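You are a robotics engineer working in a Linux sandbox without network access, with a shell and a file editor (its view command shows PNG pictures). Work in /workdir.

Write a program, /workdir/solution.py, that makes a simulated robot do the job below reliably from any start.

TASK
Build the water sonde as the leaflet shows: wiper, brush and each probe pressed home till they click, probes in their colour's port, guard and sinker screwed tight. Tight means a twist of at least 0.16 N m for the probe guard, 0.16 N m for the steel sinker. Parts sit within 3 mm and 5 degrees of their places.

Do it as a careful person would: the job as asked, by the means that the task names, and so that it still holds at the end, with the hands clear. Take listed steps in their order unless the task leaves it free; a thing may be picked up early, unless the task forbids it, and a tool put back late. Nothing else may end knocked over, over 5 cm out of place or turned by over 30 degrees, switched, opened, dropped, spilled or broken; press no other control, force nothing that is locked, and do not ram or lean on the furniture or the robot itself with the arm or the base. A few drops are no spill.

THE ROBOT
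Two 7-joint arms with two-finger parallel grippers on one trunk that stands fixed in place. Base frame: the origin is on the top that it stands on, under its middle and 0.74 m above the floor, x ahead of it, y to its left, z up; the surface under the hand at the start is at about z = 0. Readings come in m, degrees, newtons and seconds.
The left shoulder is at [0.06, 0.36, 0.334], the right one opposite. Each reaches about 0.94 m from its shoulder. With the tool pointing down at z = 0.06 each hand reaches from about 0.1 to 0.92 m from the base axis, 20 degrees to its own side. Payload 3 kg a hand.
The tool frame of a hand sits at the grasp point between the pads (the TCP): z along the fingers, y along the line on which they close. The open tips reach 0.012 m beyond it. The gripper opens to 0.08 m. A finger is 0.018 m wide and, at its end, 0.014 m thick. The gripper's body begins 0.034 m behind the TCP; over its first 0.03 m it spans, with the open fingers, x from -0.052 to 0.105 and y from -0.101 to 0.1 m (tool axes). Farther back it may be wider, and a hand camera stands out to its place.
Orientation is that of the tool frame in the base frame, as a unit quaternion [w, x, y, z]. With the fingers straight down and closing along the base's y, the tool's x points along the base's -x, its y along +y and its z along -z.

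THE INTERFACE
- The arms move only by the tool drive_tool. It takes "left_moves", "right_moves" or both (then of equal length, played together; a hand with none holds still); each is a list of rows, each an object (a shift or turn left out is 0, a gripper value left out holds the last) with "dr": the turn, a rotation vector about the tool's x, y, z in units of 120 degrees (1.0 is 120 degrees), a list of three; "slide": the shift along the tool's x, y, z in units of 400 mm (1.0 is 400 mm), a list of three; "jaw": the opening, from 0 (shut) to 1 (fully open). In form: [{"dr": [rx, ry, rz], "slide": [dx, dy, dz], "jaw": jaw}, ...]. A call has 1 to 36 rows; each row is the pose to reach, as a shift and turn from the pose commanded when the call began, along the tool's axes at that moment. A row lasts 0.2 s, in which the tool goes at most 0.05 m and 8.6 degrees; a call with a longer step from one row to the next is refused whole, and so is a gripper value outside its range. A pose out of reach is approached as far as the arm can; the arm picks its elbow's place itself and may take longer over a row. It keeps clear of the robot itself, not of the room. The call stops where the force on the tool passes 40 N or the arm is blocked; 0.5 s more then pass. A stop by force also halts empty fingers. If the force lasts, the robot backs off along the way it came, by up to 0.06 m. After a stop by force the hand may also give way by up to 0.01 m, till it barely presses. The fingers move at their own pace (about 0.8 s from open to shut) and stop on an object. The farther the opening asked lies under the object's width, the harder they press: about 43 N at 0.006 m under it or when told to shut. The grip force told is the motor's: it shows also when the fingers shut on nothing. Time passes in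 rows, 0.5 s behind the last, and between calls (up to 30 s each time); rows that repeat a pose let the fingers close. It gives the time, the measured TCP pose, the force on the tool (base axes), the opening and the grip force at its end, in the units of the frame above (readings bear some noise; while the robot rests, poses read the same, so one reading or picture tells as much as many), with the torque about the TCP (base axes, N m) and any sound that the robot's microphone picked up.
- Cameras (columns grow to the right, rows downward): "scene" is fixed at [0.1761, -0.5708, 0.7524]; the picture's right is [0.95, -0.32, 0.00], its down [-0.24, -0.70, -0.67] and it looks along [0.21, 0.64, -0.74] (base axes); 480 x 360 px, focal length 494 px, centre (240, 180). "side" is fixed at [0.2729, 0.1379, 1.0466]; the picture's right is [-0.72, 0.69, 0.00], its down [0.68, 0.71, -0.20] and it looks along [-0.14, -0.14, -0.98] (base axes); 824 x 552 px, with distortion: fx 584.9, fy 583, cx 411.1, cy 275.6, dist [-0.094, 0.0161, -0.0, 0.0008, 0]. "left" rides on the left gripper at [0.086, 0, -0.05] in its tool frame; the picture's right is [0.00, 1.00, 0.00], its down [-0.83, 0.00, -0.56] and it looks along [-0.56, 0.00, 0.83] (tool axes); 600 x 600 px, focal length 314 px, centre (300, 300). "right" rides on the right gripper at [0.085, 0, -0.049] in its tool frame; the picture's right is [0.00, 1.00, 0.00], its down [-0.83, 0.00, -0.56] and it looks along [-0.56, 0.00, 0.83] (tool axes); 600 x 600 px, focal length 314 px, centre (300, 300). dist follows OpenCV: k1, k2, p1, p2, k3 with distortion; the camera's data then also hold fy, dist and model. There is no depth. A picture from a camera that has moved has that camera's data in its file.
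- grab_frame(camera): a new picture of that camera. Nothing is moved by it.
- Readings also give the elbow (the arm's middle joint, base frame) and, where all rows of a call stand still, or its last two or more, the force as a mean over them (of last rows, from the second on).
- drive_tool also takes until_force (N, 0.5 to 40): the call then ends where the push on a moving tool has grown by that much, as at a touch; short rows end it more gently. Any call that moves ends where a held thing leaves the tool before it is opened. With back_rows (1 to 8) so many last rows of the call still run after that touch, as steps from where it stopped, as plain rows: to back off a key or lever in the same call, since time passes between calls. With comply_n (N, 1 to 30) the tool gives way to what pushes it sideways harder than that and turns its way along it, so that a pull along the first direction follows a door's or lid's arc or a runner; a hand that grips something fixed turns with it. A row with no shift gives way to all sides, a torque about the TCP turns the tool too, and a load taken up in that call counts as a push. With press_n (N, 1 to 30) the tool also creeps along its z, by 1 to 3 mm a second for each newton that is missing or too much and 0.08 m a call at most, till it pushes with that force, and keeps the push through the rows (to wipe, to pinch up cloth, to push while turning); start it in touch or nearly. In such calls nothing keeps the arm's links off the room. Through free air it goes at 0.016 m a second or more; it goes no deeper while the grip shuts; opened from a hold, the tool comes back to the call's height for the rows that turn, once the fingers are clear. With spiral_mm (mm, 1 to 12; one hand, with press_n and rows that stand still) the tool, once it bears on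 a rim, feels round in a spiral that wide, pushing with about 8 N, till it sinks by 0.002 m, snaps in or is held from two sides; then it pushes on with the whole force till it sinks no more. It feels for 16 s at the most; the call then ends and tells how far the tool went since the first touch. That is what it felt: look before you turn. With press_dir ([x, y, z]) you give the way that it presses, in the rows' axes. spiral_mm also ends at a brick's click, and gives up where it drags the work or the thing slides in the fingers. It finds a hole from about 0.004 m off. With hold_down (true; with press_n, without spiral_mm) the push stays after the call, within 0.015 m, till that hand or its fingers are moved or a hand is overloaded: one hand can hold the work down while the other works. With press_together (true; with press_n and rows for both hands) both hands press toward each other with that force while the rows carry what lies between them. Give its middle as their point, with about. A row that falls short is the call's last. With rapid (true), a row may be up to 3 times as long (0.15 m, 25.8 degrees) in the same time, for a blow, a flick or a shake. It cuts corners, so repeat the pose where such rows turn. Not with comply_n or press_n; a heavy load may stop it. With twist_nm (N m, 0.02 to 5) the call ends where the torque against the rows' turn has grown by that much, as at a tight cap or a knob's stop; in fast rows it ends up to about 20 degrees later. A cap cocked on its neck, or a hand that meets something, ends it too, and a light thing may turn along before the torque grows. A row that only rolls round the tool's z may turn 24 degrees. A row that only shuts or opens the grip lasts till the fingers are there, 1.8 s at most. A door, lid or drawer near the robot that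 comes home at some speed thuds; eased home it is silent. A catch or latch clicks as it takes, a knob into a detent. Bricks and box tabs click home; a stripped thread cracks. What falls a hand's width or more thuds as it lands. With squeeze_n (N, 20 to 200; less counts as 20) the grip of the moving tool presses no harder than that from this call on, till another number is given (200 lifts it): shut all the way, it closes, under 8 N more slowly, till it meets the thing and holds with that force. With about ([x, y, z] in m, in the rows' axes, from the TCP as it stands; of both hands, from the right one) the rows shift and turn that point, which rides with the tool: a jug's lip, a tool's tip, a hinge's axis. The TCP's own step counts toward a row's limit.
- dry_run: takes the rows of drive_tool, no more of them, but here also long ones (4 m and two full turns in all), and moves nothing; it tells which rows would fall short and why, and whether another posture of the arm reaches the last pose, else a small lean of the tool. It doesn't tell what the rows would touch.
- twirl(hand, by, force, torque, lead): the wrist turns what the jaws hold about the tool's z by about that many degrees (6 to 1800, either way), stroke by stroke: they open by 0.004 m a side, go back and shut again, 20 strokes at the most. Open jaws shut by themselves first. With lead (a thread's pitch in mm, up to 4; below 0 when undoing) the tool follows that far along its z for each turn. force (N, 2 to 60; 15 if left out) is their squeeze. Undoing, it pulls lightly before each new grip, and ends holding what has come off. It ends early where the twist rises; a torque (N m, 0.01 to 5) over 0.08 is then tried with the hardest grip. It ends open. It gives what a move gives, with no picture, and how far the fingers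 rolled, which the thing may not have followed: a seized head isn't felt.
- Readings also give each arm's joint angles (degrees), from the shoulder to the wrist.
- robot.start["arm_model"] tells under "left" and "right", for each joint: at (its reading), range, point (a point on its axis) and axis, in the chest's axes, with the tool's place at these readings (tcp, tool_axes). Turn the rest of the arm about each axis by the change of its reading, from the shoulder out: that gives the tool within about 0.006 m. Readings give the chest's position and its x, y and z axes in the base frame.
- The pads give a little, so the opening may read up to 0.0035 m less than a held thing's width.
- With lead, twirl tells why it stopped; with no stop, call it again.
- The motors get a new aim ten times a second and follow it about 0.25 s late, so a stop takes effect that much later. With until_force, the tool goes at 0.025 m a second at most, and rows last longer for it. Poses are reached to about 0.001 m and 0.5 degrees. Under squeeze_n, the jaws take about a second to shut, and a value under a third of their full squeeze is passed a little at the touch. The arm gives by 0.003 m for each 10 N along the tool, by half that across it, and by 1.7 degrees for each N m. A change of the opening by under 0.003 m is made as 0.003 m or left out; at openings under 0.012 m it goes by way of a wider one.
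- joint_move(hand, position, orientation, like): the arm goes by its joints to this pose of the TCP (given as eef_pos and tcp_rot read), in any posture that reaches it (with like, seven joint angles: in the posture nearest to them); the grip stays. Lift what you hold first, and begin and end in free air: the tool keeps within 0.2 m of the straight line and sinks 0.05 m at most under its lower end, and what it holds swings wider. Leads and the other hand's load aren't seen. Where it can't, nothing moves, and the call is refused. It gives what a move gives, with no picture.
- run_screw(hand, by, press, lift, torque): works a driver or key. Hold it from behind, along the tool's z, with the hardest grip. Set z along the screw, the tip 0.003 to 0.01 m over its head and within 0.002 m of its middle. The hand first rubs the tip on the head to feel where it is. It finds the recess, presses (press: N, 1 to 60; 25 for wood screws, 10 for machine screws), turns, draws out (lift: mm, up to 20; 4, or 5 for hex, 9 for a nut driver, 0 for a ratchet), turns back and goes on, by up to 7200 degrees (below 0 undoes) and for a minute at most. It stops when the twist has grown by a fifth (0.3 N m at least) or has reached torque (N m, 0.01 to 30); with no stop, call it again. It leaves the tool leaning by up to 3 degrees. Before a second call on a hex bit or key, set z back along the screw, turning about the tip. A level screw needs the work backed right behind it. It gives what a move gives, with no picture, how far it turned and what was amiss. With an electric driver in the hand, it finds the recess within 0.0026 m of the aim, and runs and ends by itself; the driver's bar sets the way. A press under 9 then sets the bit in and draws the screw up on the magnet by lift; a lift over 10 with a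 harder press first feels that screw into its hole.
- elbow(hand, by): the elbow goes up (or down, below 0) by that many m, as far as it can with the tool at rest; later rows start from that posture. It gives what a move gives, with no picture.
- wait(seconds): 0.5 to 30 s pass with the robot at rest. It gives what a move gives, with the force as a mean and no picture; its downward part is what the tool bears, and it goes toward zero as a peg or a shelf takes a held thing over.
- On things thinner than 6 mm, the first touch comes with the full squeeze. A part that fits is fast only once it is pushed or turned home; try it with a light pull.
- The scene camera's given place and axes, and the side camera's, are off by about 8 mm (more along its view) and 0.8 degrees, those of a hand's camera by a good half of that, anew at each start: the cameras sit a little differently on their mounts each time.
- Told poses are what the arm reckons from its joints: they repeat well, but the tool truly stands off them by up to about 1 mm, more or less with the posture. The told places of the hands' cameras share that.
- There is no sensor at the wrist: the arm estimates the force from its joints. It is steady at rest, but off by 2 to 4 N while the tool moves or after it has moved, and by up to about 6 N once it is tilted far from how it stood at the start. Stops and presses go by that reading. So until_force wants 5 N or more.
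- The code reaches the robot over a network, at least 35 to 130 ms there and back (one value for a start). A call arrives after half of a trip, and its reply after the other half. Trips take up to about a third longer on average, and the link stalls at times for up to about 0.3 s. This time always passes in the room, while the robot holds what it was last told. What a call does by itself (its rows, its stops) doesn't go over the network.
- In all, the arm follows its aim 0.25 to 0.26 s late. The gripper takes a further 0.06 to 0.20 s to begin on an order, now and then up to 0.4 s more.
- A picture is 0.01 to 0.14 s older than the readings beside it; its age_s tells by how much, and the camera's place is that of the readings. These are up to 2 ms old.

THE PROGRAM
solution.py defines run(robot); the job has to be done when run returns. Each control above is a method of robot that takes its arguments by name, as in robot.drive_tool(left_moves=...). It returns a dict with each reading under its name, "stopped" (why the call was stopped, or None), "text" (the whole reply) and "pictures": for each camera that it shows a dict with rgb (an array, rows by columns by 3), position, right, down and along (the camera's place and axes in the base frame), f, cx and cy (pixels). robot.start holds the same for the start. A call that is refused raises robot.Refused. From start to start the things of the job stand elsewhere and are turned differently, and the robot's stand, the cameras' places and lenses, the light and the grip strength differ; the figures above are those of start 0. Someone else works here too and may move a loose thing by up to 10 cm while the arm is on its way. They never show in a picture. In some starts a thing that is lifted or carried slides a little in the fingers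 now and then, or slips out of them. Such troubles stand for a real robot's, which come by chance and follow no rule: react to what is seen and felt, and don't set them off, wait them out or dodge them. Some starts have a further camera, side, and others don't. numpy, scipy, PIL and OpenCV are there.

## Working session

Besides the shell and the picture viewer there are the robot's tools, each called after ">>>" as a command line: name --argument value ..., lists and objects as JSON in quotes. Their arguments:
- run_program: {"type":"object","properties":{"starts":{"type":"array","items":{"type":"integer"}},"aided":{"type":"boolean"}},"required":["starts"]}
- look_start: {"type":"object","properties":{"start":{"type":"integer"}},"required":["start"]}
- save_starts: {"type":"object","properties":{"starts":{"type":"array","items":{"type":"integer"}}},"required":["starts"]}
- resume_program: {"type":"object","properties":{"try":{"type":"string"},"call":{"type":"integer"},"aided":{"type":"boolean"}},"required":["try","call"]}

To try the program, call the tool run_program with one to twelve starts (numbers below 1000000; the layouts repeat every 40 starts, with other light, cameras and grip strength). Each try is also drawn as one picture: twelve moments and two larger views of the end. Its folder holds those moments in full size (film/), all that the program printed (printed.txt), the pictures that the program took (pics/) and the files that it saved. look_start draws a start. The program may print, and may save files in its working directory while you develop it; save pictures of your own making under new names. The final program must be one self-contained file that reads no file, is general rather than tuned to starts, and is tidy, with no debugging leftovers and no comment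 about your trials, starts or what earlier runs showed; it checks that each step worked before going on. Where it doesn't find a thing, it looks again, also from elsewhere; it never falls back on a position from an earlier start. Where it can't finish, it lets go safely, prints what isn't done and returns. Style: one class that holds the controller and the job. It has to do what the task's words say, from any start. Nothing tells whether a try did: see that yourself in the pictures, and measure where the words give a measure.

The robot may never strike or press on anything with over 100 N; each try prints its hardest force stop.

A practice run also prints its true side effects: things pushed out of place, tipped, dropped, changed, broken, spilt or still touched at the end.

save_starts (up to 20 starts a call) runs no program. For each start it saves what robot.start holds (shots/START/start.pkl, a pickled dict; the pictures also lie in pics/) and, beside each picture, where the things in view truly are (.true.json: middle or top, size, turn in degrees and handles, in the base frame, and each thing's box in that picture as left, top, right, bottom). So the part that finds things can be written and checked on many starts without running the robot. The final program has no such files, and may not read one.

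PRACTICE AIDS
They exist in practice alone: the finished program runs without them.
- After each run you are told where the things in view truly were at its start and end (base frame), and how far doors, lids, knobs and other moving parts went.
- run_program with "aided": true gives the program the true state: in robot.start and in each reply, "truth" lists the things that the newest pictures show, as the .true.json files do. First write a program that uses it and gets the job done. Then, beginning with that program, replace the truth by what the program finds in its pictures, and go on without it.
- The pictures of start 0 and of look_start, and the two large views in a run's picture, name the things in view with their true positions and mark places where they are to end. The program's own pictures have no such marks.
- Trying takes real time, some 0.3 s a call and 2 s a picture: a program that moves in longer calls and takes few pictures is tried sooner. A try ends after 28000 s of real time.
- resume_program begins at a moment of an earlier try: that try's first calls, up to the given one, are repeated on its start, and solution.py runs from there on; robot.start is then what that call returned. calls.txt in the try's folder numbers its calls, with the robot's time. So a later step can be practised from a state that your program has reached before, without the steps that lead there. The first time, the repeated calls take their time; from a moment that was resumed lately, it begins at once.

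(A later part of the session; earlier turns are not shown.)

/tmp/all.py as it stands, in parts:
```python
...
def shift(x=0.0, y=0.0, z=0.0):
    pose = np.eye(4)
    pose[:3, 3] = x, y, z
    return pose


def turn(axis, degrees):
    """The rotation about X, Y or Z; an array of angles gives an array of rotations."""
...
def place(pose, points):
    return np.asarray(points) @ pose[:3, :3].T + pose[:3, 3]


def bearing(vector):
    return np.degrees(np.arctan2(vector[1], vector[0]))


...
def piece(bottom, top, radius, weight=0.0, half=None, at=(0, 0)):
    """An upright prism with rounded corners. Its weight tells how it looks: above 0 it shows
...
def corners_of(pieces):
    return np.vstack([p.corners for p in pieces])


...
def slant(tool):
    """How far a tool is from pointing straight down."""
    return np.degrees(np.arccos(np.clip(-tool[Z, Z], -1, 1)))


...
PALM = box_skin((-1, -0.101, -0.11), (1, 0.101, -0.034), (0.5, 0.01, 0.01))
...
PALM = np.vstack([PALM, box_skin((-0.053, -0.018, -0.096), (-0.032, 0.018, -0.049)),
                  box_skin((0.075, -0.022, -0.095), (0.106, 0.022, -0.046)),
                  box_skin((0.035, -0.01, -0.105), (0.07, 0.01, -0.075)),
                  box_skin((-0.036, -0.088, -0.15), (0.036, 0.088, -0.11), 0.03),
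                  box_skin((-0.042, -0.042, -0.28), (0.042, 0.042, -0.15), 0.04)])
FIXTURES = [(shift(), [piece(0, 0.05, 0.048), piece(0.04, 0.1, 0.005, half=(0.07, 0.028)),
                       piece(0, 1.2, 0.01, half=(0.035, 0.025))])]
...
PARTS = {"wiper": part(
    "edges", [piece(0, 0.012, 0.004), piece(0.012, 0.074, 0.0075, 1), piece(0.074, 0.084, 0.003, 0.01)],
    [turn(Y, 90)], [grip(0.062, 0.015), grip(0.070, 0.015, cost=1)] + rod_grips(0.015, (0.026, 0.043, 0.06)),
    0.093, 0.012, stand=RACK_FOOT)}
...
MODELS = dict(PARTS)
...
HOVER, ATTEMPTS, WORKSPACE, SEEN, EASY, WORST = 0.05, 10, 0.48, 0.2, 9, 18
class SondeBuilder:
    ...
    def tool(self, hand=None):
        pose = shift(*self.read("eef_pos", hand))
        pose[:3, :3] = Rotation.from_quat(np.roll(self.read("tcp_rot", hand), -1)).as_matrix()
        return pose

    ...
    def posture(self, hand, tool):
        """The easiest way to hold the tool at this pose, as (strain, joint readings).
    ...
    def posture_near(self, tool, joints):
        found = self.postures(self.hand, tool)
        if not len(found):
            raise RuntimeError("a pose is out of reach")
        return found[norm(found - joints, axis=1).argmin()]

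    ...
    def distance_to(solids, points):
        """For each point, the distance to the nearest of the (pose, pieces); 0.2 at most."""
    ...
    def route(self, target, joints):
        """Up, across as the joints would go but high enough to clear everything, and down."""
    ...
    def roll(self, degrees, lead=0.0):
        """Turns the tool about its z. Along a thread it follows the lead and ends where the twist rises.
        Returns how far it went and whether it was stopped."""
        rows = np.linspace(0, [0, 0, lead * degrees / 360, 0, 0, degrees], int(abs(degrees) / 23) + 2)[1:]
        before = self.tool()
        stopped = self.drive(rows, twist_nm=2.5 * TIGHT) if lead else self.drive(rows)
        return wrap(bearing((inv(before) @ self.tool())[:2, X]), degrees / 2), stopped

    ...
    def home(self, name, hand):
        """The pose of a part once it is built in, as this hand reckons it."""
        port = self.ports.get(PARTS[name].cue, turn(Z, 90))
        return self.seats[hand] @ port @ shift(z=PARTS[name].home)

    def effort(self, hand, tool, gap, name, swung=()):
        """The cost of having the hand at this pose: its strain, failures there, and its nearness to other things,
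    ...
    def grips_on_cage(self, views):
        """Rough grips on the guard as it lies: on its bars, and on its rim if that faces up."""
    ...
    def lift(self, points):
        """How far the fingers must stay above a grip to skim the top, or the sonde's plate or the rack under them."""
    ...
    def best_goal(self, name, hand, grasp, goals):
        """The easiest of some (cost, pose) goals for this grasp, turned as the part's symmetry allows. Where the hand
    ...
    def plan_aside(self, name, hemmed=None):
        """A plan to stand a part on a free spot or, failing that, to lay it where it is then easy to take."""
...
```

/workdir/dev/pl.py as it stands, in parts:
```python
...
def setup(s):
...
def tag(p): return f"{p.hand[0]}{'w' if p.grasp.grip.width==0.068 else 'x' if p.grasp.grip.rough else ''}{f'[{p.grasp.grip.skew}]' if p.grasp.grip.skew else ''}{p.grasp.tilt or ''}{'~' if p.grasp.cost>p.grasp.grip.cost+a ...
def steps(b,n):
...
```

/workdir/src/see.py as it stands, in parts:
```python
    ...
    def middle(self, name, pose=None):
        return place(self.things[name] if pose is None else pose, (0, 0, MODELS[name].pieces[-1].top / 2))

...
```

View /workdir/runs/064_start406/film.png

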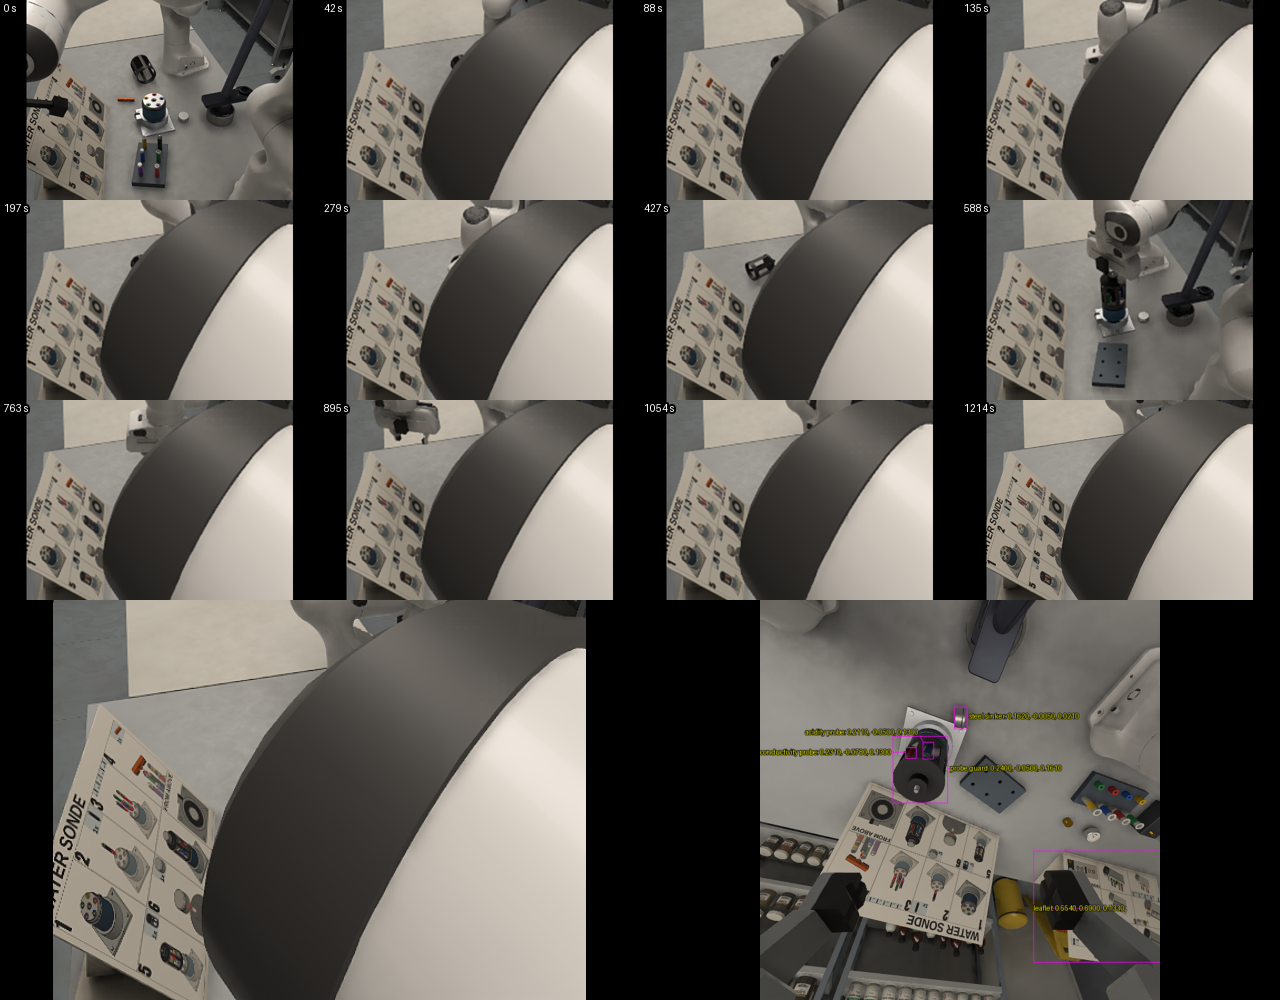

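View /workdir/runs/064_start413/film.png

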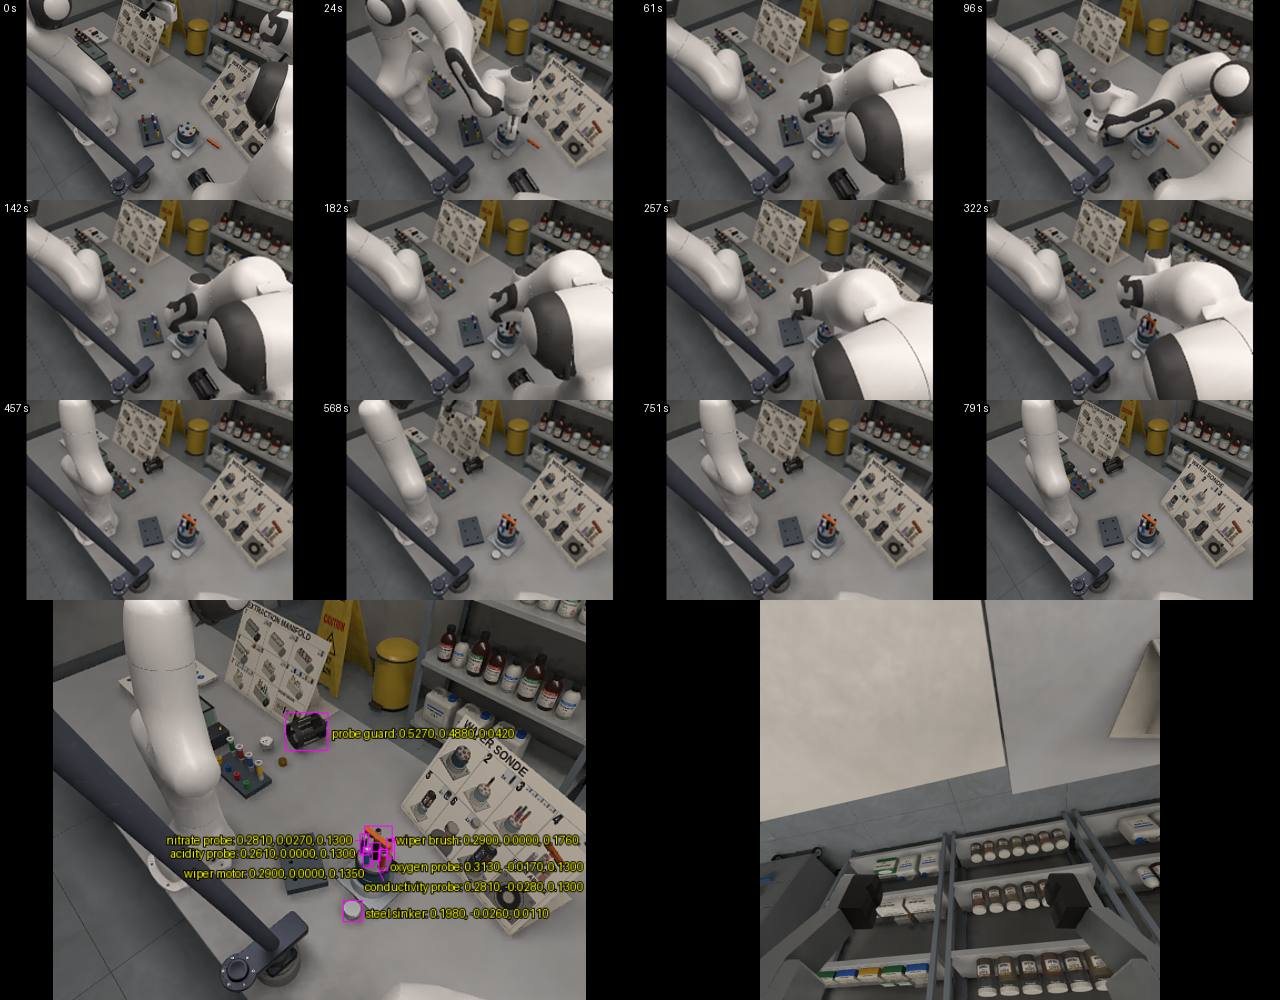

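```bash
cd /workdir; ls runs/064_start406 runs/064_start406/pics | head -30; ls runs/064_start406/pics | wc -l; ls dev; cat dev/slips.py
```

```text
runs/064_start406:
calls.txt
film
film.png
pics
printed.txt
solution.py

runs/064_start406/pics:
000_left.json
000_left.png
000_right.json
000_right.png
000_scene.json
000_scene.png
000_side.json
000_side.png
006_left.json
006_left.png
009_left.json
009_left.png
013_left.json
013_left.png
016_left.json
016_left.png
020_left.json
020_left.png
023_left.json
023_left.png
027_left.json
234
ba.py
base.py
crop.py
drop.py
e1.py
ed.py
ex1.py
ex10.py
ex11.py
ex12.py
ex2.py
ex3.py
ex4.py
ex5.py
ex6.py
ex7.py
ex8.py
ex9.py
fake.py
fin.py
from.sh
grid.py
harness.py
hd.py
hp.py
ih.py
kin.py
kk.py
lay.py
layouts.pkl
lg.sh
mkstates.py
ov.py
ov2.py
pl.py
pl2.py
pm.py
post.py
py
replay.py
sl.py
slips.py
sv.py
t1.py
t10.py
t11.py
t12.py
t2.py
t3.py
t4.py
t5.py
t6.py
t7.py
t8.py
t9.py
tl.py
top.py
tw.py
import glob, re, numpy as np
rows = []
for f in sorted(glob.glob('/workdir/runs/0[3-6]*/log.txt')):
    L = open(f).read().split('\n'); sonde = None; last_pick = None
    for i, l in enumerate(L):
        m = re.search(r'^calib .* sonde \[\s*(\S+)\s+(\S+)\s*\]', l)
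        if m: sonde = np.array([float(m[1]), float(m[2])])
        if 'the held thing left the tool' in l:
            n = next((x for x in L[i:i+4] if x.startswith('note')), None)
            if not n: continue
            m = re.match(r'note (.*?) \[(.*?)\] err', n)
            if not m: continue
            name, p = m[1], np.array(m[2].split(), float)
            nxt = next((x for x in L[i+4:i+60] if x.startswith('note ' + name) and 'err' in x), None)
            q = None
            if nxt:
                m2 = re.match(r'note (.*?) \[(.*?)\] err\[(.*?)\].*tilt (\d+)', nxt); q = np.array(m2[2].split(), float); e = np.array(m2[3].split(), float) / 1e3; q = q - e; tilt = m2[4]
            rows.append((name.split()[-1], f.split('/')[-2], p, q, sonde, tilt if nxt else None))
for name in ('guard', 'sinker', 'brush', 'wiper', 'probe'):
    print(name)
    for r in sorted([r for r in rows if r[0] == name], key=lambda r: r[2][2]):
        _, run, p, q, s, t = r
        if q is None: print('  ', run, p.round(2), 'none'); continue
        print('  ', run[:3], run[9:], 'from', p.round(2), 'to', q.round(2), 'went %.2f' % np.linalg.norm((q - p)[:2]), 'tilt', t) if name in ('guard', 'sinker') else None
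    if name not in ('guard', 'sinker'): print('   ', [(round(r[2][2], 2), round(float(np.linalg.norm((r[3] - r[2])[:2])), 2)) for r in sorted([r for r in rows if r[0] == name and r[3] is not None], key=lambda r: r[2][2])])
```

```bash
cd /workdir; /tmp/py /workdir/dev/slips.py 2>&1 | cut -c1-140 | head -120
```

```text
guard
   038 211 from [ 0.35 -0.18  0.05] to [ 0.34 -0.19  0.  ] went 0.01 tilt 0
   048 271 from [ 0.25 -0.14  0.05] to [ 0.24 -0.14  0.  ] went 0.01 tilt 0
   044 219 from [ 0.35 -0.18  0.05] to [ 0.55 -0.48  0.04] went 0.36 tilt 90
   032 111 from [0.41 0.1  0.05] to [0.4 0.1 0. ] went 0.01 tilt 0
   060 359 from [ 0.37 -0.2   0.05] to [ 0.37 -0.2   0.  ] went 0.00 tilt 0
   054 325 from [ 0.19 -0.18  0.05] to [ 0.33 -0.29  0.04] went 0.17 tilt 90
   060 356 from [ 0.39 -0.26  0.05] to [ 0.39 -0.27  0.  ] went 0.01 tilt 0
   053 276 from [ 0.32 -0.26  0.07] to [ 0.3  -0.28  0.04] went 0.02 tilt 90
   062 383 from [ 0.07 -0.22  0.09] to [ 0.01 -0.14 -0.02] went 0.10 tilt 90
   048 265 from [ 0.17 -0.06  0.1 ] to [ 0.14 -0.06  0.04] went 0.03 tilt 90
   060 360 from [0.36 0.16 0.18] to [0.36 0.07 0.04] went 0.09 tilt 90
   032 111 from [0.41 0.1  0.19] to [ 0.36 -0.03  0.04] went 0.14 tilt 90
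   060 360 from [0.53 0.26 0.19] to [ 0.97  0.45 -0.64] went 0.48 tilt 90
   048 270 from [ 0.36 -0.05  0.2 ] to [0.34 0.14 0.04] went 0.19 tilt 90
   034 122 from [0.36 0.07 0.21] to [0.42 0.18 0.04] went 0.12 tilt 90
   053 278 from [ 0.23 -0.02  0.21] to [ 0.21 -0.03  0.  ] went 0.03 tilt 0
   054 325 from [ 0.55 -0.23  0.21] to [ 0.54 -0.24  0.  ] went 0.01 tilt 0
sinker
   054 323 from [ 0.42 -0.26  0.05] to [ 0.42 -0.26  0.  ] went 0.00 tilt 0
   054 320 from [ 0.21 -0.02  0.05] to [0.2  0.01 0.  ] went 0.03 tilt 0
   054 323 from [ 0.42 -0.26  0.05] to [ 0.42 -0.25  0.02] went 0.01 tilt 90
   060 358 from [ 0.32 -0.05  0.05] to [ 0.32 -0.05  0.  ] went 0.00 tilt 0
   044 237 from [ 0.32 -0.22  0.05] to [ 0.32 -0.22  0.  ] went 0.00 tilt 0
   053 295 from [ 0.44 -0.19  0.05] to [ 0.44 -0.2   0.  ] went 0.00 tilt 0
   054 321 from [ 0.19 -0.09  0.05] to [ 0.19 -0.08  0.  ] went 0.01 tilt 0
   054 323 from [ 0.19 -0.18  0.05] to [ 0.19 -0.18  0.  ] went 0.00 tilt 0
   054 321 from [ 0.2  -0.08  0.19] to [ 0.17 -0.05  0.  ] went 0.04 tilt 0
   054 321 from [ 0.25 -0.13  0.22] to [ 0.19 -0.09  0.  ] went 0.08 tilt 0
   060 358 from [ 0.3  -0.03  0.25] to [ 0.32 -0.05  0.  ] went 0.03 tilt 0
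   060 359 from [ 0.33 -0.03  0.25] to [ 0.41 -0.04  0.  ] went 0.09 tilt 0
brush
    [(np.float64(0.19), 0.09), (np.float64(0.19), 0.03), (np.float64(0.19), 0.01), (np.float64(0.21), 0.01), (np.float64(0.25), 0.2)]
wiper
    [(np.float64(0.06), 0.0)]
probe
    [(np.float64(0.06), 0.0), (np.float64(0.06), 0.0), (np.float64(0.06), 0.04), (np.float64(0.06), 0.01), (np.float64(0.06), 0.0), (np.floa
```

```bash
cd /workdir; sed -n 195,260p runs/064_start413/calls.txt | tr '\n' ';' | cut -c1-2500; echo; ls runs/064_start413/pics | grep png | tr '\n' ' '; cat dev/fake.py; cat dev/pl2.py
```

```text
195 340.7 s joint_move;196 340.8 s dry_run;197 344.4 s drive_tool;198 344.4 s grab_frame;199 345.7 s drive_tool;200 347.5 s drive_tool;201 349.7 s drive_tool;202 350.9 s drive_tool;203 351.8 s drive_tool;204 352.3 s dry_run;205 356.7 s drive_tool;206 357.9 s drive_tool;207 359.1 s drive_tool;208 365.2 s dry_run;209 367.6 s drive_tool;210 367.7 s grab_frame;211 367.9 s dry_run;212 370.1 s drive_tool;213 370.2 s grab_frame;214 372.4 s dry_run;215 374.6 s drive_tool;216 374.7 s grab_frame;217 374.9 s dry_run;218 377.1 s drive_tool;219 377.2 s grab_frame;220 381.4 s dry_run;221 385.2 s drive_tool;222 385.3 s grab_frame;223 385.6 s dry_run;224 388.9 s drive_tool;225 389.0 s grab_frame;226 389.3 s dry_run;227 394.3 s drive_tool;228 396.0 s drive_tool;229 396.1 s grab_frame;230 406.6 s drive_tool;231 413.1 s dry_run;232 418.2 s drive_tool;233 420.4 s drive_tool;234 420.5 s grab_frame;235 420.7 s dry_run;236 422.9 s drive_tool;237 423.0 s grab_frame;238 427.4 s elbow;239 428.6 s drive_tool;240 431.3 s joint_move;241 431.4 s dry_run;242 433.8 s drive_tool;243 433.8 s grab_frame;244 434.1 s dry_run;245 437.5 s drive_tool;246 437.6 s grab_frame;247 437.8 s dry_run;248 442.8 s drive_tool;249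 444.8 s drive_tool;250 444.9 s grab_frame;251 457.2 s drive_tool;252 464.4 s dry_run;253 469.4 s drive_tool;254 471.6 s drive_tool;255 471.7 s grab_frame;256 471.9 s dry_run;257 474.2 s drive_tool;258 474.3 s grab_frame;259 478.1 s dry_run;260 481.5 s drive_tool;

000_left.png 000_right.png 000_scene.png 000_side.png 006_left.png 009_left.png 013_left.png 016_left.png 023_left.png 026_left.png 030_left.png 038_right.png 042_right.png 045_right.png 049_right.png 056_right.png 059_right.png 063_right.png 066_right.png 073_right.png 095_right.png 115_right.png 138_right.png 156_right.png 176_right.png 194_right.png 198_right.png 203_right.png 211_right.png 218_right.png 222_right.png 225_right.png 233_left.png 246_left.png 249_left.png 252_left.png 255_left.png 259_left.png 262_left.png 266_left.png 272_left.png 275_left.png 282_left.png 285_left.png 289_left.png 295_left.png 298_left.png 302_left.png 305_left.png 309_left.png 315_left.png 318_left.png 321_left.png 324_left.png 329_left.png 334_left.png 338_left.png 343_left.png 346_left.png 350_left.png 356_left.png 359_left.png 362_left.png 365_left.png 370_left.png 375_left.png 378_left.png 382_left.png 385_left.png 389_left.png 395_left.png 398_left.png 403_left.png 406_left.png 410_left.png 416_left.png 419_left.png 422_left.png 425_left.png 429_left.png import sys,pickle,glob,time,json
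src=''.join(open(f'/workdir/{f}.py').read() for f in('src/head','src/move','src/see','src/job','dev/harness'))
open('/tmp/all.py','w').write(src); exec(compile(src,'/tmp/all.py','exec'))
class Refused(Exception): pass
def records(run):
    out=[]; f=open(glob.glob(f'/workdir/runs/{run}*/rec.pkl')[0],'rb')
    while True:
        try: out.append(pickle.load(f))
        except EOFError: return out
def decode(reply): return dict(reply,pictures={c:dict(p,rgb=cv2.imdecode(p['rgb'],1)) for c,p in reply['pictures'].items()})
class Replay:
    """Plays back a recorded try; stops where the program leaves the record."""
    def __init__(s,run,upto=10**9):
        s.rec=records(run); s.start=decode(s.rec[0][2]); s.Refused=Refused; s.n=0; s.truth={}; s.upto=upto
    def __getattr__(s,name):
        def call(**kw):
            s.n+=1
            if s.n>=len(s.rec) or s.n>s.upto or s.rec[s.n][0]!=name: raise EOFError(s.n)
            r=s.rec[s.n][2]
            if isinstance(r,str): raise Refused(r)
            for t in r.get('truth') or []: s.truth[t['name']]=t
            return decode(r)
        return call
def draw(b,view,items,s=2):
    im=np.clip(view.rgb[...,::-1]*170/np.median(view.light),0,255).astype(np.uint8); im[~view.clear]=im[~view.clear]*0.75; im=cv2.resize(im,None,fx=s,fy=s,interpolation=cv2.INTER_CUBIC)
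    for n,p in items:
        if p is not None:
            for w,o in b.outlines(view,MODELS[n],p): cv2.polylines(im,[np.round(((o+.5)*s-.5)*16).astype(np.int32)],True,(0,255,255),1,cv2.LINE_AA,4)
    return np.ascontiguousarray(im[::-1,::-1])
def allviews(run,b=None):
    """Every picture of a try as a view, with the call number and the truth at that time."""
    rec=records(run); b=b or Dev(Record(start=decode(rec[0][2]),Refused=Refused,truth={},n=0)); last=rec[0][2]; V=[]
    for n,(name,kw,r) in enumerate(rec):
        if isinstance(r,str): continue
        if 'left_finger_gap' in r: last=r
        if name=='grab_frame':
            h=kw['camera']; b.reply=last; v=b.make_view(decode(r)['pictures'][h],h,b.tool(h),last[h+'_finger_gap']); v.n=n; v.truth={t['name']:t for t in r.get('truth') or []}; V.append(v)
    return b,V
def surveyed(run):
    """Replays the calibration of a try and returns the builder and all views."""
    class D(Dev):
        def find_leaflet(s,views): raise EOFError
    global LOG
    LOG=open('/dev/null','w'); b=D(Replay(run))
    try: b.survey()
    except EOFError: pass
    b.__class__=Dev; LOG=None
    return allviews(run,b)
def true_guard(t): return shift(*t['centre'][:2],0.0425)@turn(Z,t['yaw']-90)@turn(Y,90)@shift(z=-0.0655)
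def crop(b,v,im,point,half,size=300):
    c=b.project(v,np.array(point)); r=half*v.f/norm(b.camera(v)[:3,3]-point); s=im.shape[0]/600
    c=(599-c+.5)*s; k=size/(2*r*s); return cv2.warpAffine(im,np.array([[k,0,size/2-k*c[0]],[0,k,size/2-k*c[1]]]),(size,size),flags=cv2.INTER_CUBIC)
def restored(path):
    b=Dev.__new__(Dev); b.__dict__.update(pickle.load(open(path,"rb")),robot=Record(truth={},n=0),cage_grips=[],bumps=0,setbacks=0,waiting=[]); return b
def drops(run):
    """The practice drops of a try, each with its builder and views."""
    path=glob.glob(f'/workdir/runs/{run}*/drops.pkl')[0]; D=pickle.load(open(path,'rb')); rec=records(run); out=[]
    for d in D:
        b=Dev.__new__(Dev); b.__dict__.update(pickle.loads(d['state']),robot=Record(truth={TRUE[d['name']]:d['truth']},n=0),refused=[]); d=Record(**d); d.b=b; d.run=run
        def view(n):
            h=rec[n][1]['camera']; v=b.make_view(decode(rec[n][2])['pictures'][h],h,0.08); v.n=n; return v
        d.far=[view(n) for n in d.far]; d.near=[view(n) for n in d.near]; d.c=np.array(d.truth['centre'])
        if d.c[2]>0: out.append(d)
    return out
from pl import *
import pl
def sim2(s,seed):
    rng=np.random.default_rng(seed*100+s); b=setup(s); out=[]; t0=time.time()
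    for n in DELIVERED: b.things[n]=shift(*rng.uniform(-.003,.003,2))@b.things[n]
    for n in PARTS:
        txt=''
        if n=='guard' and b.guard_would_hem_in('sinker'):
            q=b.plan_aside('sinker'); txt='(sinker first '+(tag(q) if q else 'NONE')+')'
            if q: g=b.best_goal('sinker',q.hand,q.grasp,q.goals)[1]; b.things['sinker']=shift(*b.middle('sinker',g)[:2])
        txt+=steps(b,n)
        b.things[n]=b.home(n,b.hand); b.built.append(n); out.append(txt)
    print(s,seed,' '.join(out).strip(),f'{time.time()-t0:.0f}s',flush=True)
if __name__=='__main__':
    sim2(int(sys.argv[1]),int(sys.argv[2]))
```

```bash
cd /workdir; nproc; free -g | head -2; cat dev/pl.py; cat /tmp/py; ls dev/*.py | xargs grep -l "roll" | head
```

```text
2
               total        used        free      shared  buff/cache   available
Mem:               3           0           3           0           0           3
from fake import *
L=pickle.load(open('layouts.pkl','rb'))
def setup(s):
    d=pickle.load(open(f'/workdir/shots/{s}/start.pkl','rb')); b=SondeBuilder(Record(start=d,Refused=Refused)); b.hand='right'
    c=L[s]['sonde']; c=(0.24,-0.04) if c[0]<0.26 else (0.29,round(c[1]*20)/20); S=shift(*c); b.things['sonde']=S; b.things['next job']=S
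    b.seats={h:S for h in SHOULDERS if norm(S[:2,3]-SHOULDERS[h][:2])<0.7}
    b.ports={k:turn(Z,a+180)@shift(-PORT_CIRCLE) for k,a in{'red':-108,'yellow':-36,'green':36,'blue':180,'purple':108}.items()}
    T={t['name']:t for t in L[s]['things'] if t['name']!='leaflet' or abs(t['centre'][1]-c[1])<0.3}
    w=T['wiper motor']; rack=shift(*w['centre'][:2])@turn(Z,w['yaw'])@shift(-0.05,0.025); b.things['rack']=rack
    for n,cell in zip(RACKED,((.05,-.025),(-.05,-.025),(.05,.025),(0,-.025),(0,.025),(-.05,.025))): b.things[n]=shift(*place(rack,(*cell,RACK_FOOT)))
    if 'leaflet' in T: t=T['leaflet']; b.things['easel']=shift(*t['centre'][:2])@turn(Z,t['yaw']+90)@shift(0.098)
    else: b.things['easel']=shift(0.70,c[1])
    b.things['leaflet']=b.things['easel']@shift(-0.195)@MODELS['leaflet'].rests[0]
    t=T['wiper brush']; b.things['brush']=shift(*t['centre'][:2])@turn(Z,t['yaw'])
    t=T['probe guard']; b.things['guard']=true_guard(dict(t,yaw=t['yaw']+7.6)); b.things['sinker']=shift(*T['steel sinker']['centre'][:2])
    return b
ROLL=0
def tag(p): return f"{p.hand[0]}{'w' if p.grasp.grip.width==0.068 else 'x' if p.grasp.grip.rough else ''}{f'[{p.grasp.grip.skew}]' if p.grasp.grip.skew else ''}{p.grasp.tilt or ''}{'~' if p.grasp.cost>p.grasp.grip.cost+abs(p.grasp.tilt)/12+0.5 else ''}:{p.cost:.0f}"
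def steps(b,n):
    txt=''
    for k in range(6):
        if n=='guard': b.cage_roll=lambda *a:ROLL; b.cage_grips=b.grips_on_cage([])
        p=b.plan(n)
        q=None if p and (n in RACKED and b.things[n][Z,Z]>.9 or p.cost<EASY+4*k) else b.plan_aside(n)
        if p and not(q and q.cost+3<p.cost): b.hand=p.hand; return txt+tag(p)
        m=n
        if not q:
            sp={o:norm(b.middle(o)-b.middle(n)) for o in DELIVERED if o not in (n,*b.built)}
            for m in sorted(sp,key=sp.get):
                if sp[m]<0.19:
                    if m=='guard': b.cage_roll=lambda *a:ROLL; b.cage_grips=b.grips_on_cage([])
                    q=b.plan_aside(m,n)
                    if q: txt+=f'({m})'; break
        if not q: return txt+'FAIL'
        b.hand=q.hand; g=b.best_goal(m,q.hand,q.grasp,q.goals)[1]; r=PARTS[m].rests[int(g[Z,Z]<.9)]
        b.things[m]=min((shift(*b.middle(m,g)[:2])@turn(Z,y)@r for y in range(0,360,5)),key=lambda p:norm((p-g)[:3,X if m=='brush' else Z])); txt+=tag(q)+f"{'S' if g[Z,Z]>.9 else 'L'}>"
    return txt+'LOOP'
def sim(s,names=PARTS):
    b=setup(s); out=[]; t0=time.time()
    for n in PARTS:
        txt=steps(b,n) if n in names else ''
        b.things[n]=b.home(n,b.hand); b.built.append(n); out.append(txt)
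    print(s,' '.join(out),f'{time.time()-t0:.0f}s',flush=True)
if __name__=='__main__':
    for s in map(int,sys.argv[1:]): sim(s,DELIVERED)
#!/bin/bash
cd /workdir/dev; PYTHONPATH=.:$PYTHONPATH python "$@"
dev/e1.py
dev/ex10.py
dev/ex7.py
dev/ex8.py
dev/ex9.py
dev/pl.py
dev/t9.py
dev/tw.py
```

```bash
cd /workdir; cat > dev/carry.py <<'EOF'
from pl import *
def setarm(b,hand,tool,joints=None):
    b.hand=hand; joints=b.posture(hand,tool)[1] if joints is None else joints
    b.reply=dict(b.reply); b.reply[hand+'_eef_pos']=tool[:3,3]; b.reply[hand+'_tcp_rot']=np.roll(Rotation.from_matrix(tool[:3,:3]).as_quat(),1); b.reply[hand+'_joint angles']=joints; b.reply[hand+'_finger_gap']=0.03
    return joints
def one(s):
    b=setup(s)
    for n in list(PARTS)[:7]: b.things[n]=b.home(n,b.hand if b.hand in b.seats else 'left'); b.built.append(n)
    txt=''
    for k in range(3):
        b.cage_roll=lambda *a:0; b.cage_grips=b.grips_on_cage([])
        if b.things['guard'][Z,Z]>.9: break
        q=b.plan_aside('guard')
        if not q: txt+=' NONE'; break
        pose=b.things.pop('guard'); b.hand=q.hand
        g=b.best_goal('guard',q.hand,q.grasp,q.goals)[1]
        j0=setarm(b,q.hand,shift(z=HOVER)@pose@q.grasp.pose,b.posture_near(shift(z=HOVER)@pose@q.grasp.pose,b.posture(q.hand,pose@q.grasp.pose)[1]))
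        b.held=Record(name='guard',pose=q.grasp.pose,grip=q.grasp.grip)
        target=shift(z=HOVER)@g@q.grasp.pose; j1=b.posture(q.hand,g@q.grasp.pose)[1]
        tw=np.abs(j1-j0)[[2,4]].max()>50
        legs=b.route(target,b.posture_near(target,j1)); P=np.vstack(legs)@inv(q.grasp.pose)
        low=max(place(p,corners_of(PARTS['guard'].pieces))[:,Z].min() for p in P); mid=np.array([b.middle('guard',p) for p in P])
        txt+=f" | {tag(q)} from {b.middle('guard',pose)[:2].round(2)} to {b.middle('guard',g)[:2].round(2)} {'S' if g[Z,Z]>.9 else 'L'} path {norm(np.diff(mid[:,:2],axis=0),axis=1).sum():.2f} high {low:.2f} {'SWING' if tw else ''}"
        b.held=None; r=PARTS['guard'].rests[int(g[Z,Z]<.9)]
        b.things['guard']=min((shift(*b.middle('guard',g)[:2])@turn(Z,y)@r for y in range(0,360,5)),key=lambda p:norm((p-g)[:3,Z]))
    print(s,'sonde',b.things['sonde'][:2,3],txt,flush=True)
if __name__=='__main__':
    for s in map(int,sys.argv[1:]): one(s)
EOF
(OMP_NUM_THREADS=1 /tmp/py /workdir/dev/carry.py $(seq 0 19) > /tmp/c1.txt 2>&1 &  OMP_NUM_THREADS=1 /tmp/py /workdir/dev/carry.py $(seq 20 39) > /tmp/c2.txt 2>&1; wait); cat /tmp/c1.txt /tmp/c2.txt
```

```text
0 sonde [0.29 0.  ]  | r35:5 from [ 0.35 -0.14] to [ 0.37 -0.22] S path 0.13 high 0.13 SWING
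1 sonde [0.29 0.  ]  | r35:7 from [ 0.45 -0.24] to [ 0.49 -0.26] S path 0.24 high 0.13 SWING
2 sonde [ 0.29 -0.1 ]  | rx55:10 from [ 0.45 -0.05] to [ 0.39 -0.36] S path 0.36 high 0.13 
3 sonde [0.29 0.  ]  | r45:5 from [ 0.31 -0.12] to [ 0.35 -0.16] S path 0.10 high 0.13 
4 sonde [0.29 0.  ]  | l35~:8 from [ 0.18 -0.17] to [ 0.19 -0.18] S path 0.07 high 0.13 
5 sonde [0.29 0.  ]  | l80:10 from [ 0.24 -0.18] to [ 0.19 -0.18] S path 0.15 high 0.14 SWING
6 sonde [ 0.24 -0.04]  | r45~:9 from [ 0.22 -0.33] to [ 0.4 -0.3] S path 0.19 high 0.13 
7 sonde [ 0.29 -0.1 ]  | l67~:10 from [ 0.41 -0.39] to [ 0.19 -0.26] S path 0.30 high 0.13 SWING
8 sonde [0.29 0.  ]  | lx-92:6 from [ 0.14 -0.01] to [ 0.19 -0.18] L path 0.19 high 0.07  | r35:5 from [ 0.19 -0.18] to [ 0.35 -0.18] S path 0.16 high 0.13 
9 sonde [ 0.29 -0.55]  | r35:6 from [ 0.4  -0.69] to [ 0.43 -0.61] S path 0.11 high 0.13 
10 sonde [0.29 0.1 ]  | r67:7 from [ 0.32 -0.12] to [ 0.37 -0.16] S path 0.13 high 0.13 SWING
11 sonde [0.29 0.  ]  | rx45:8 from [ 0.22 -0.18] to [ 0.55 -0.26] S path 0.40 high 0.07 
12 sonde [0.29 0.1 ]  | r55:6 from [ 0.37 -0.19] to [ 0.19 -0.1 ] S path 0.20 high 0.06 
13 sonde [0.29 0.  ]  | lx92:5 from [ 0.17 -0.22] to [0.55 0.26] L path 0.65 high 0.13  | l35:4 from [0.55 0.26] to [0.55 0.26] S path 0.04 high 0.13 
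14 sonde [ 0.29 -0.55]  | r35:4 from [ 0.23 -0.67] to [ 0.21 -0.77] S path 0.11 high 0.13 
15 sonde [0.29 0.  ]  | r-55~:8 from [ 0.24 -0.19] to [ 0.33 -0.16] S path 0.17 high 0.21 
16 sonde [0.29 0.  ]  | r35:4 from [ 0.32 -0.17] to [ 0.37 -0.22] S path 0.10 high 0.13 
17 sonde [0.29 0.  ]  | l80:9 from [ 0.22 -0.14] to [ 0.19 -0.18] S path 0.13 high 0.15 SWING
18 sonde [0.29 0.  ]  | l80:9 from [ 0.25 -0.14] to [ 0.19 -0.18] S path 0.15 high 0.23 SWING
19 sonde [0.29 0.  ]  | lx92:6 from [ 0.14 -0.09] to [ 0.19 -0.18] L path 0.10 high 0.06 SWING | r35:5 from [ 0.19 -0.18] to [ 0.35 -0.18] S path 0.16 high 0.13 
20 sonde [ 0.29 -0.1 ]  | rx80:11 from [ 0.57 -0.34] to [ 0.51 -0.36] S path 0.11 high 0.06 
21 sonde [0.29 0.  ]  | rx-45:8 from [ 0.44 -0.07] to [ 0.19 -0.18] S path 0.27 high 0.11 
22 sonde [0.29 0.  ]  | r35:5 from [ 0.39 -0.12] to [ 0.37 -0.22] S path 0.14 high 0.13 
23 sonde [ 0.24 -0.04]  | rx45:10 from [ 0.11 -0.17] to [ 0.5 -0.3] S path 0.49 high 0.21 
24 sonde [0.29 0.  ]  | rx-80:11 from [0.19 0.1 ] to [ 0.49 -0.26] S path 0.46 high 0.23 
25 sonde [ 0.29 -0.1 ]  | l45~:10 from [ 0.18 -0.12] to [ 0.39 -0.36] S path 0.35 high 0.13 SWING
26 sonde [0.29 0.  ]  | l35:6 from [ 0.19 -0.02] to [0.55 0.24] S path 0.45 high 0.26 SWING
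27 sonde [0.29 0.  ]  | r35:5 from [ 0.43 -0.19] to [ 0.39 -0.2 ] S path 0.07 high 0.06 
28 sonde [0.29 0.  ]  | l45:6 from [ 0.38 -0.12] to [0.41 0.16] S path 0.32 high 0.13 
29 sonde [ 0.29 -0.1 ]  | lx92:7 from [ 0.3  -0.35] to [ 0.35 -0.24] L path 0.13 high 0.05  | r35:5 from [ 0.35 -0.24] to [ 0.49 -0.36] S path 0.19 high 0.13 
30 sonde [0.29 0.  ]  | r67:7 from [0.4  0.15] to [ 0.37 -0.22] S path 0.39 high 0.15 
31 sonde [0.29 0.  ]  | l80~:11 from [ 0.34 -0.35] to [ 0.25 -0.14] S path 0.27 high 0.12 
32 sonde [0.29 0.  ]  | l35~:7 from [0.41 0.01] to [0.41 0.14] S path 0.13 high 0.05 SWING
33 sonde [ 0.29 -0.1 ]  | lx-92:7 from [ 0.27 -0.24] to [ 0.43 -0.28] L path 0.17 high 0.05  | r35:5 from [ 0.43 -0.28] to [ 0.43 -0.28] S path 0.03 high 0.06 
34 sonde [0.29 0.  ]  | r45:6 from [0.41 0.1 ] to [ 0.39 -0.26] S path 0.40 high 0.17 
35 sonde [0.29 0.  ]  | lx92:7 from [ 0.1  -0.18] to [ 0.41 -0.26] L path 0.32 high 0.06 SWING | r35:4 from [ 0.41 -0.26] to [ 0.41 -0.26] S path 0.09 high 0.13 
36 sonde [0.29 0.  ]  | r35:4 from [ 0.33 -0.17] to [ 0.39 -0.26] S path 0.13 high 0.13 
37 sonde [0.29 0.  ]  | rx67:12 from [ 0.2  -0.12] to [ 0.43 -0.26] S path 0.27 high 0.06 SWING
38 sonde [0.29 0.1 ]  | rx-35:8 from [ 0.4  -0.04] to [ 0.19 -0.16] S path 0.26 high 0.05 
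39 sonde [0.29 0.  ]  | r35:4 from [ 0.26 -0.18] to [ 0.37 -0.2 ] S path 0.13 high 0.13 
```

```bash
cd /workdir; cat > dev/mc.py <<'EOF'
from pl import *
import pl
NEXT=[piece(0,0.02,0.001,None,(0.05,0.11),(-0.02,0.52)),piece(0,0.1,0.001,None,(0.05,0.08),(0.0,0.8)),piece(0,0.02,0.012,None,None,(0.10,0.46)),piece(0,0.03,0.02,None,None,(0.11,0.55))]+[piece(0,0.05*k,0.001,None,(0.195-0.029*k,0.21),(0.412,0.74)) for k in range(1,6)]
def clear(b,n,pose):
    pts=place(pose,corners_of(PARTS[n].pieces)); k=len(pts)
    mids=np.vstack([place(pose,(p.corners[:24]*f+p.corners[24:]*(1-f))) for p in PARTS[n].pieces for f in (.25,.5,.75)]); pts=np.vstack([pts,mids])
    sol=[(p,MODELS[m].pieces) for m,p in b.things.items() if m not in (n,'next job','leaflet')]+FIXTURES+[(b.things['sonde'],NEXT)]
    return b.distance_to(sol,pts).min()
def sample(b,n,rng):
    S=b.things['sonde'][:2,3]; start=b.middle(n)[:2]
    for _ in range(200):
        u=rng.random()
        if n=='guard': p=S+rng.normal(0,.11,2)*(1,1.3)+(0.02,-.04); k=1 if u<.85 else 0 if u<.95 else 2; far=rng.exponential(.16)
        else: p=(start if rng.random()<.4 else S)+rng.normal(0,.055,2); k=1 if u<.4 else 0 if u<.75 else 2; far=rng.exponential(.08)
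        yaw=rng.uniform(0,360); pose=shift(*p)@turn(Z,yaw)@PARTS[n].rests[k]
        if clear(b,n,pose)<0.002: continue
        if k==1:
            d=turn(Z,yaw+rng.choice([90,-90]))[:2,X]*0.002
            for _ in range(int(far/.002)):
                if clear(b,n,shift(*d)@pose)<0.0005: break
                pose=shift(*d)@pose
        m=b.middle(n,pose)
        if m[X]>0.8 or m[X]<-0.12: continue
        return pose,k
def one(n,seed):
    rng=np.random.default_rng(seed); s=seed%40; b=setup(s); b.hand=list(b.seats)[-1]
    for m in list(PARTS)[:list(PARTS).index(n)]: b.things[m]=b.home(m,b.hand); b.built.append(m)
    pose,k=sample(b,n,rng); b.things[n]=pose; b.setbacks=6; pl.ROLL=int(rng.integers(60)); t0=time.time(); c=clear(b,n,pose)
    b.cage_grips=[]; rel=b.middle(n)[:2]-b.things['sonde'][:2,3]; at=b.middle(n)[:2]
    txt=steps(b,n)
    print(n,seed,'rest',k,'at',at.round(2),'rel',rel.round(2),'yaw %.0f'%bearing(pose[:2,Z]),'gap %.3f'%c,txt,f'{time.time()-t0:.0f}s',flush=True)
if __name__=='__main__':
    for seed in map(int,sys.argv[2:]): one(sys.argv[1],seed)
EOF
export OMP_NUM_THREADS=1 OPENBLAS_NUM_THREADS=1; (timeout 560 /tmp/py /workdir/dev/mc.py guard $(seq 0 119) > /tmp/g1.txt 2>&1 &  timeout 560 /tmp/py /workdir/dev/mc.py sinker $(seq 0 119) > /tmp/s1.txt 2>&1; wait); wc -l /tmp/g1.txt /tmp/s1.txt; grep -E "FAIL|LOOP|Error" /tmp/g1.txt /tmp/s1.txt | cut -d: -f2-
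```

```text
  120 /tmp/g1.txt
   61 /tmp/s1.txt
  181 total
guard 69 rest 1 at [0.36 0.32] rel [0.07 0.42] yaw 172 gap 0.001 FAIL 4s
guard 85 rest 1 at [ 0.12 -0.25] rel [-0.17 -0.25] yaw -43 gap 0.001 FAIL 4s
sinker 2 rest 1 at [ 0.17 -0.38] rel [-0.12 -0.28] yaw -98 gap 0.014 FAIL 6s
sinker 4 rest 2 at [0.38 0.04] rel [0.09 0.04] yaw 136 gap 0.011 FAIL 5s
sinker 29 rest 1 at [ 0.07 -0.03] rel [-0.22  0.07] yaw -138 gap 0.001 FAIL 4s
sinker 33 rest 2 at [ 0.39 -0.09] rel [0.1  0.01] yaw 18 gap 0.012 FAIL 4s
sinker 34 rest 1 at [0.5  0.04] rel [0.21 0.04] yaw -76 gap 0.018 FAIL 4s
sinker 44 rest 1 at [ 0.4  -0.16] rel [ 0.11 -0.16] yaw -51 gap 0.001 FAIL 3s
sinker 52 rest 1 at [ 0.14 -0.31] rel [-0.15 -0.41] yaw 171 gap 0.001 FAIL 5s
```

```bash
cd /workdir; cat > dev/mc2.py <<'EOF'
from mc import *
import fake
def case(n,seed):
    rng=np.random.default_rng(seed); s=seed%40; b=setup(s); b.hand=list(b.seats)[-1]
    for m in list(PARTS)[:list(PARTS).index(n)]: b.things[m]=b.home(m,b.hand); b.built.append(m)
    pose,k=sample(b,n,rng); b.things[n]=pose; b.setbacks=6; b.cage_grips=[]; return b
def c406():
    b=setup(6); b.hand='right'; S=shift(.24,-.05); b.things['sonde']=S; b.seats={h:S for h in b.seats}
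    for m in list(PARTS)[:8]: b.things[m]=b.home(m,b.hand); b.built.append(m)
    b.setbacks=6; b.cage_grips=[]; return b
def brute(b,n,tag):
    pose=b.things[n]; out=[]
    for kind,pt,w in (('dia16',0.016,0.042),('dia11',0.011,0.042),('dia7',0.007,0.042),('faces',0.011,0.022)):
      for slack in (0.016,0.008):
        best=(np.inf,)
        fingers=np.vstack(b.fingers(w+slack))
        for spin in range(0,360,10):
            for tilt in range(-170,180,10):
                if kind=='faces':
                    if abs(tilt)>40: continue
                    # closing along the axis, approach radially, tilt = askew is not allowed
                    if tilt: continue
                    tools=[pose@shift(z=pt)@turn(Z,spin)@turn(X,f)@shift(z=-off) for f in (90,-90) for off in (0,0.008,0.014)]
                else: tools=[pose@shift(z=pt)@turn(Z,spin)@turn(Y,180-tilt)]
                for tool in tools:
                    if slant(tool)>65: continue
                    tool=shift(z=b.lift(place(tool,fingers)))@tool
                    if b.distance_to([(pose,PARTS[n].pieces)],place(tool,np.vstack([PALM,fingers]))).min()<0.001: continue
                    for h in b.seats:
                        e=b.effort(h,tool,w+slack,n)
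                        if e<best[0]: best=(round(e,1),h[0],spin,tilt,'slant %.0f askew %.2f'%(slant(tool),abs(tool[Z,Y])))
        out.append(f'{kind}/{slack}: {best}')
    print(tag,*out,sep='\n   ',flush=True)
if __name__=='__main__':
    for a in sys.argv[1:]:
        if a.startswith('y'):
            b=c406(); b.things['sinker']=shift(.162,-.005)@turn(Z,float(a[1:]))@PARTS['sinker'].rests[1]; print(clear(b,'sinker',b.things['sinker']))
        else: b=case('sinker',int(a))
        brute(b,'sinker',a)
EOF
export OMP_NUM_THREADS=1 OPENBLAS_NUM_THREADS=1; (timeout 560 /tmp/py /workdir/dev/mc2.py y0 y180 2 29 > /tmp/a.txt 2>&1 &  timeout 560 /tmp/py /workdir/dev/mc2.py 34 44 52 4 > /tmp/b.txt 2>&1; wait); cat /tmp/a.txt /tmp/b.txt; ls runs/064_start406/pics/*.png | tail -12
```

```text
0.007000000000000007
y0
   dia16/0.016: (np.float64(5.1), 'r', 160, -110, 'slant 28 askew 0.34')
   dia16/0.008: (np.float64(5.1), 'r', 160, -110, 'slant 28 askew 0.34')
   dia11/0.016: (np.float64(7.3), 'r', 160, -110, 'slant 28 askew 0.34')
   dia11/0.008: (np.float64(7.2), 'r', 160, -110, 'slant 28 askew 0.34')
   dia7/0.016: (np.float64(7.3), 'r', 160, -100, 'slant 22 askew 0.34')
   dia7/0.008: (np.float64(7.0), 'r', 160, -100, 'slant 22 askew 0.34')
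   faces/0.016: (inf,)
   faces/0.008: (inf,)
0.006999999999999979
y180
   dia16/0.016: (np.float64(7.7), 'r', 20, 80, 'slant 22 askew 0.34')
   dia16/0.008: (np.float64(7.3), 'r', 20, 80, 'slant 22 askew 0.34')
   dia11/0.016: (np.float64(7.3), 'r', 20, 70, 'slant 28 askew 0.34')
   dia11/0.008: (np.float64(7.2), 'r', 20, 70, 'slant 28 askew 0.34')
   dia7/0.016: (np.float64(5.5), 'r', 20, 70, 'slant 28 askew 0.34')
   dia7/0.008: (np.float64(5.5), 'r', 20, 70, 'slant 28 askew 0.34')
   faces/0.016: (inf,)
   faces/0.008: (inf,)
2
   dia16/0.016: (inf,)
   dia16/0.008: (inf,)
   dia11/0.016: (inf,)
   dia11/0.008: (inf,)
   dia7/0.016: (inf,)
   dia7/0.008: (inf,)
   faces/0.016: (np.float64(1.7), 'r', 210, 0, 'slant 60 askew 0.00')
   faces/0.008: (np.float64(1.7), 'r', 210, 0, 'slant 60 askew 0.00')
29
   dia16/0.016: (inf,)
   dia16/0.008: (inf,)
   dia11/0.016: (inf,)
   dia11/0.008: (inf,)
   dia7/0.016: (inf,)
   dia7/0.008: (inf,)
   faces/0.016: (np.float64(3.1), 'l', 220, 0, 'slant 50 askew 0.00')
   faces/0.008: (np.float64(3.1), 'l', 220, 0, 'slant 50 askew 0.00')
34
   dia16/0.016: (inf,)
   dia16/0.008: (inf,)
   dia11/0.016: (inf,)
   dia11/0.008: (inf,)
   dia7/0.016: (inf,)
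   dia7/0.008: (inf,)
   faces/0.016: (np.float64(3.9), 'r', 280, 0, 'slant 10 askew 0.00')
   faces/0.008: (np.float64(3.8), 'r', 280, 0, 'slant 10 askew 0.00')
44
   dia16/0.016: (inf,)
   dia16/0.008: (inf,)
   dia11/0.016: (inf,)
   dia11/0.008: (inf,)
   dia7/0.016: (inf,)
   dia7/0.008: (inf,)
   faces/0.016: (np.float64(1.9), 'l', 130, 0, 'slant 40 askew 0.00')
   faces/0.008: (np.float64(2.3), 'l', 130, 0, 'slant 40 askew 0.00')
52
   dia16/0.016: (inf,)
   dia16/0.008: (inf,)
   dia11/0.016: (inf,)
   dia11/0.008: (inf,)
   dia7/0.016: (inf,)
   dia7/0.008: (inf,)
   faces/0.016: (inf,)
   faces/0.008: (inf,)
4
   dia16/0.016: (inf,)
   dia16/0.008: (inf,)
   dia11/0.016: (inf,)
   dia11/0.008: (inf,)
   dia7/0.016: (inf,)
   dia7/0.008: (inf,)
   faces/0.016: (inf,)
   faces/0.008: (inf,)
runs/064_start406/pics/620_right.png
runs/064_start406/pics/623_right.png
runs/064_start406/pics/628_right.png
runs/064_start406/pics/633_right.png
runs/064_start406/pics/637_right.png
runs/064_start406/pics/640_right.png
runs/064_start406/pics/645_right.png
runs/064_start406/pics/650_right.png
runs/064_start406/pics/655_right.png
runs/064_start406/pics/658_right.png
runs/064_start406/pics/662_right.png
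runs/064_start406/pics/666_right.png
```

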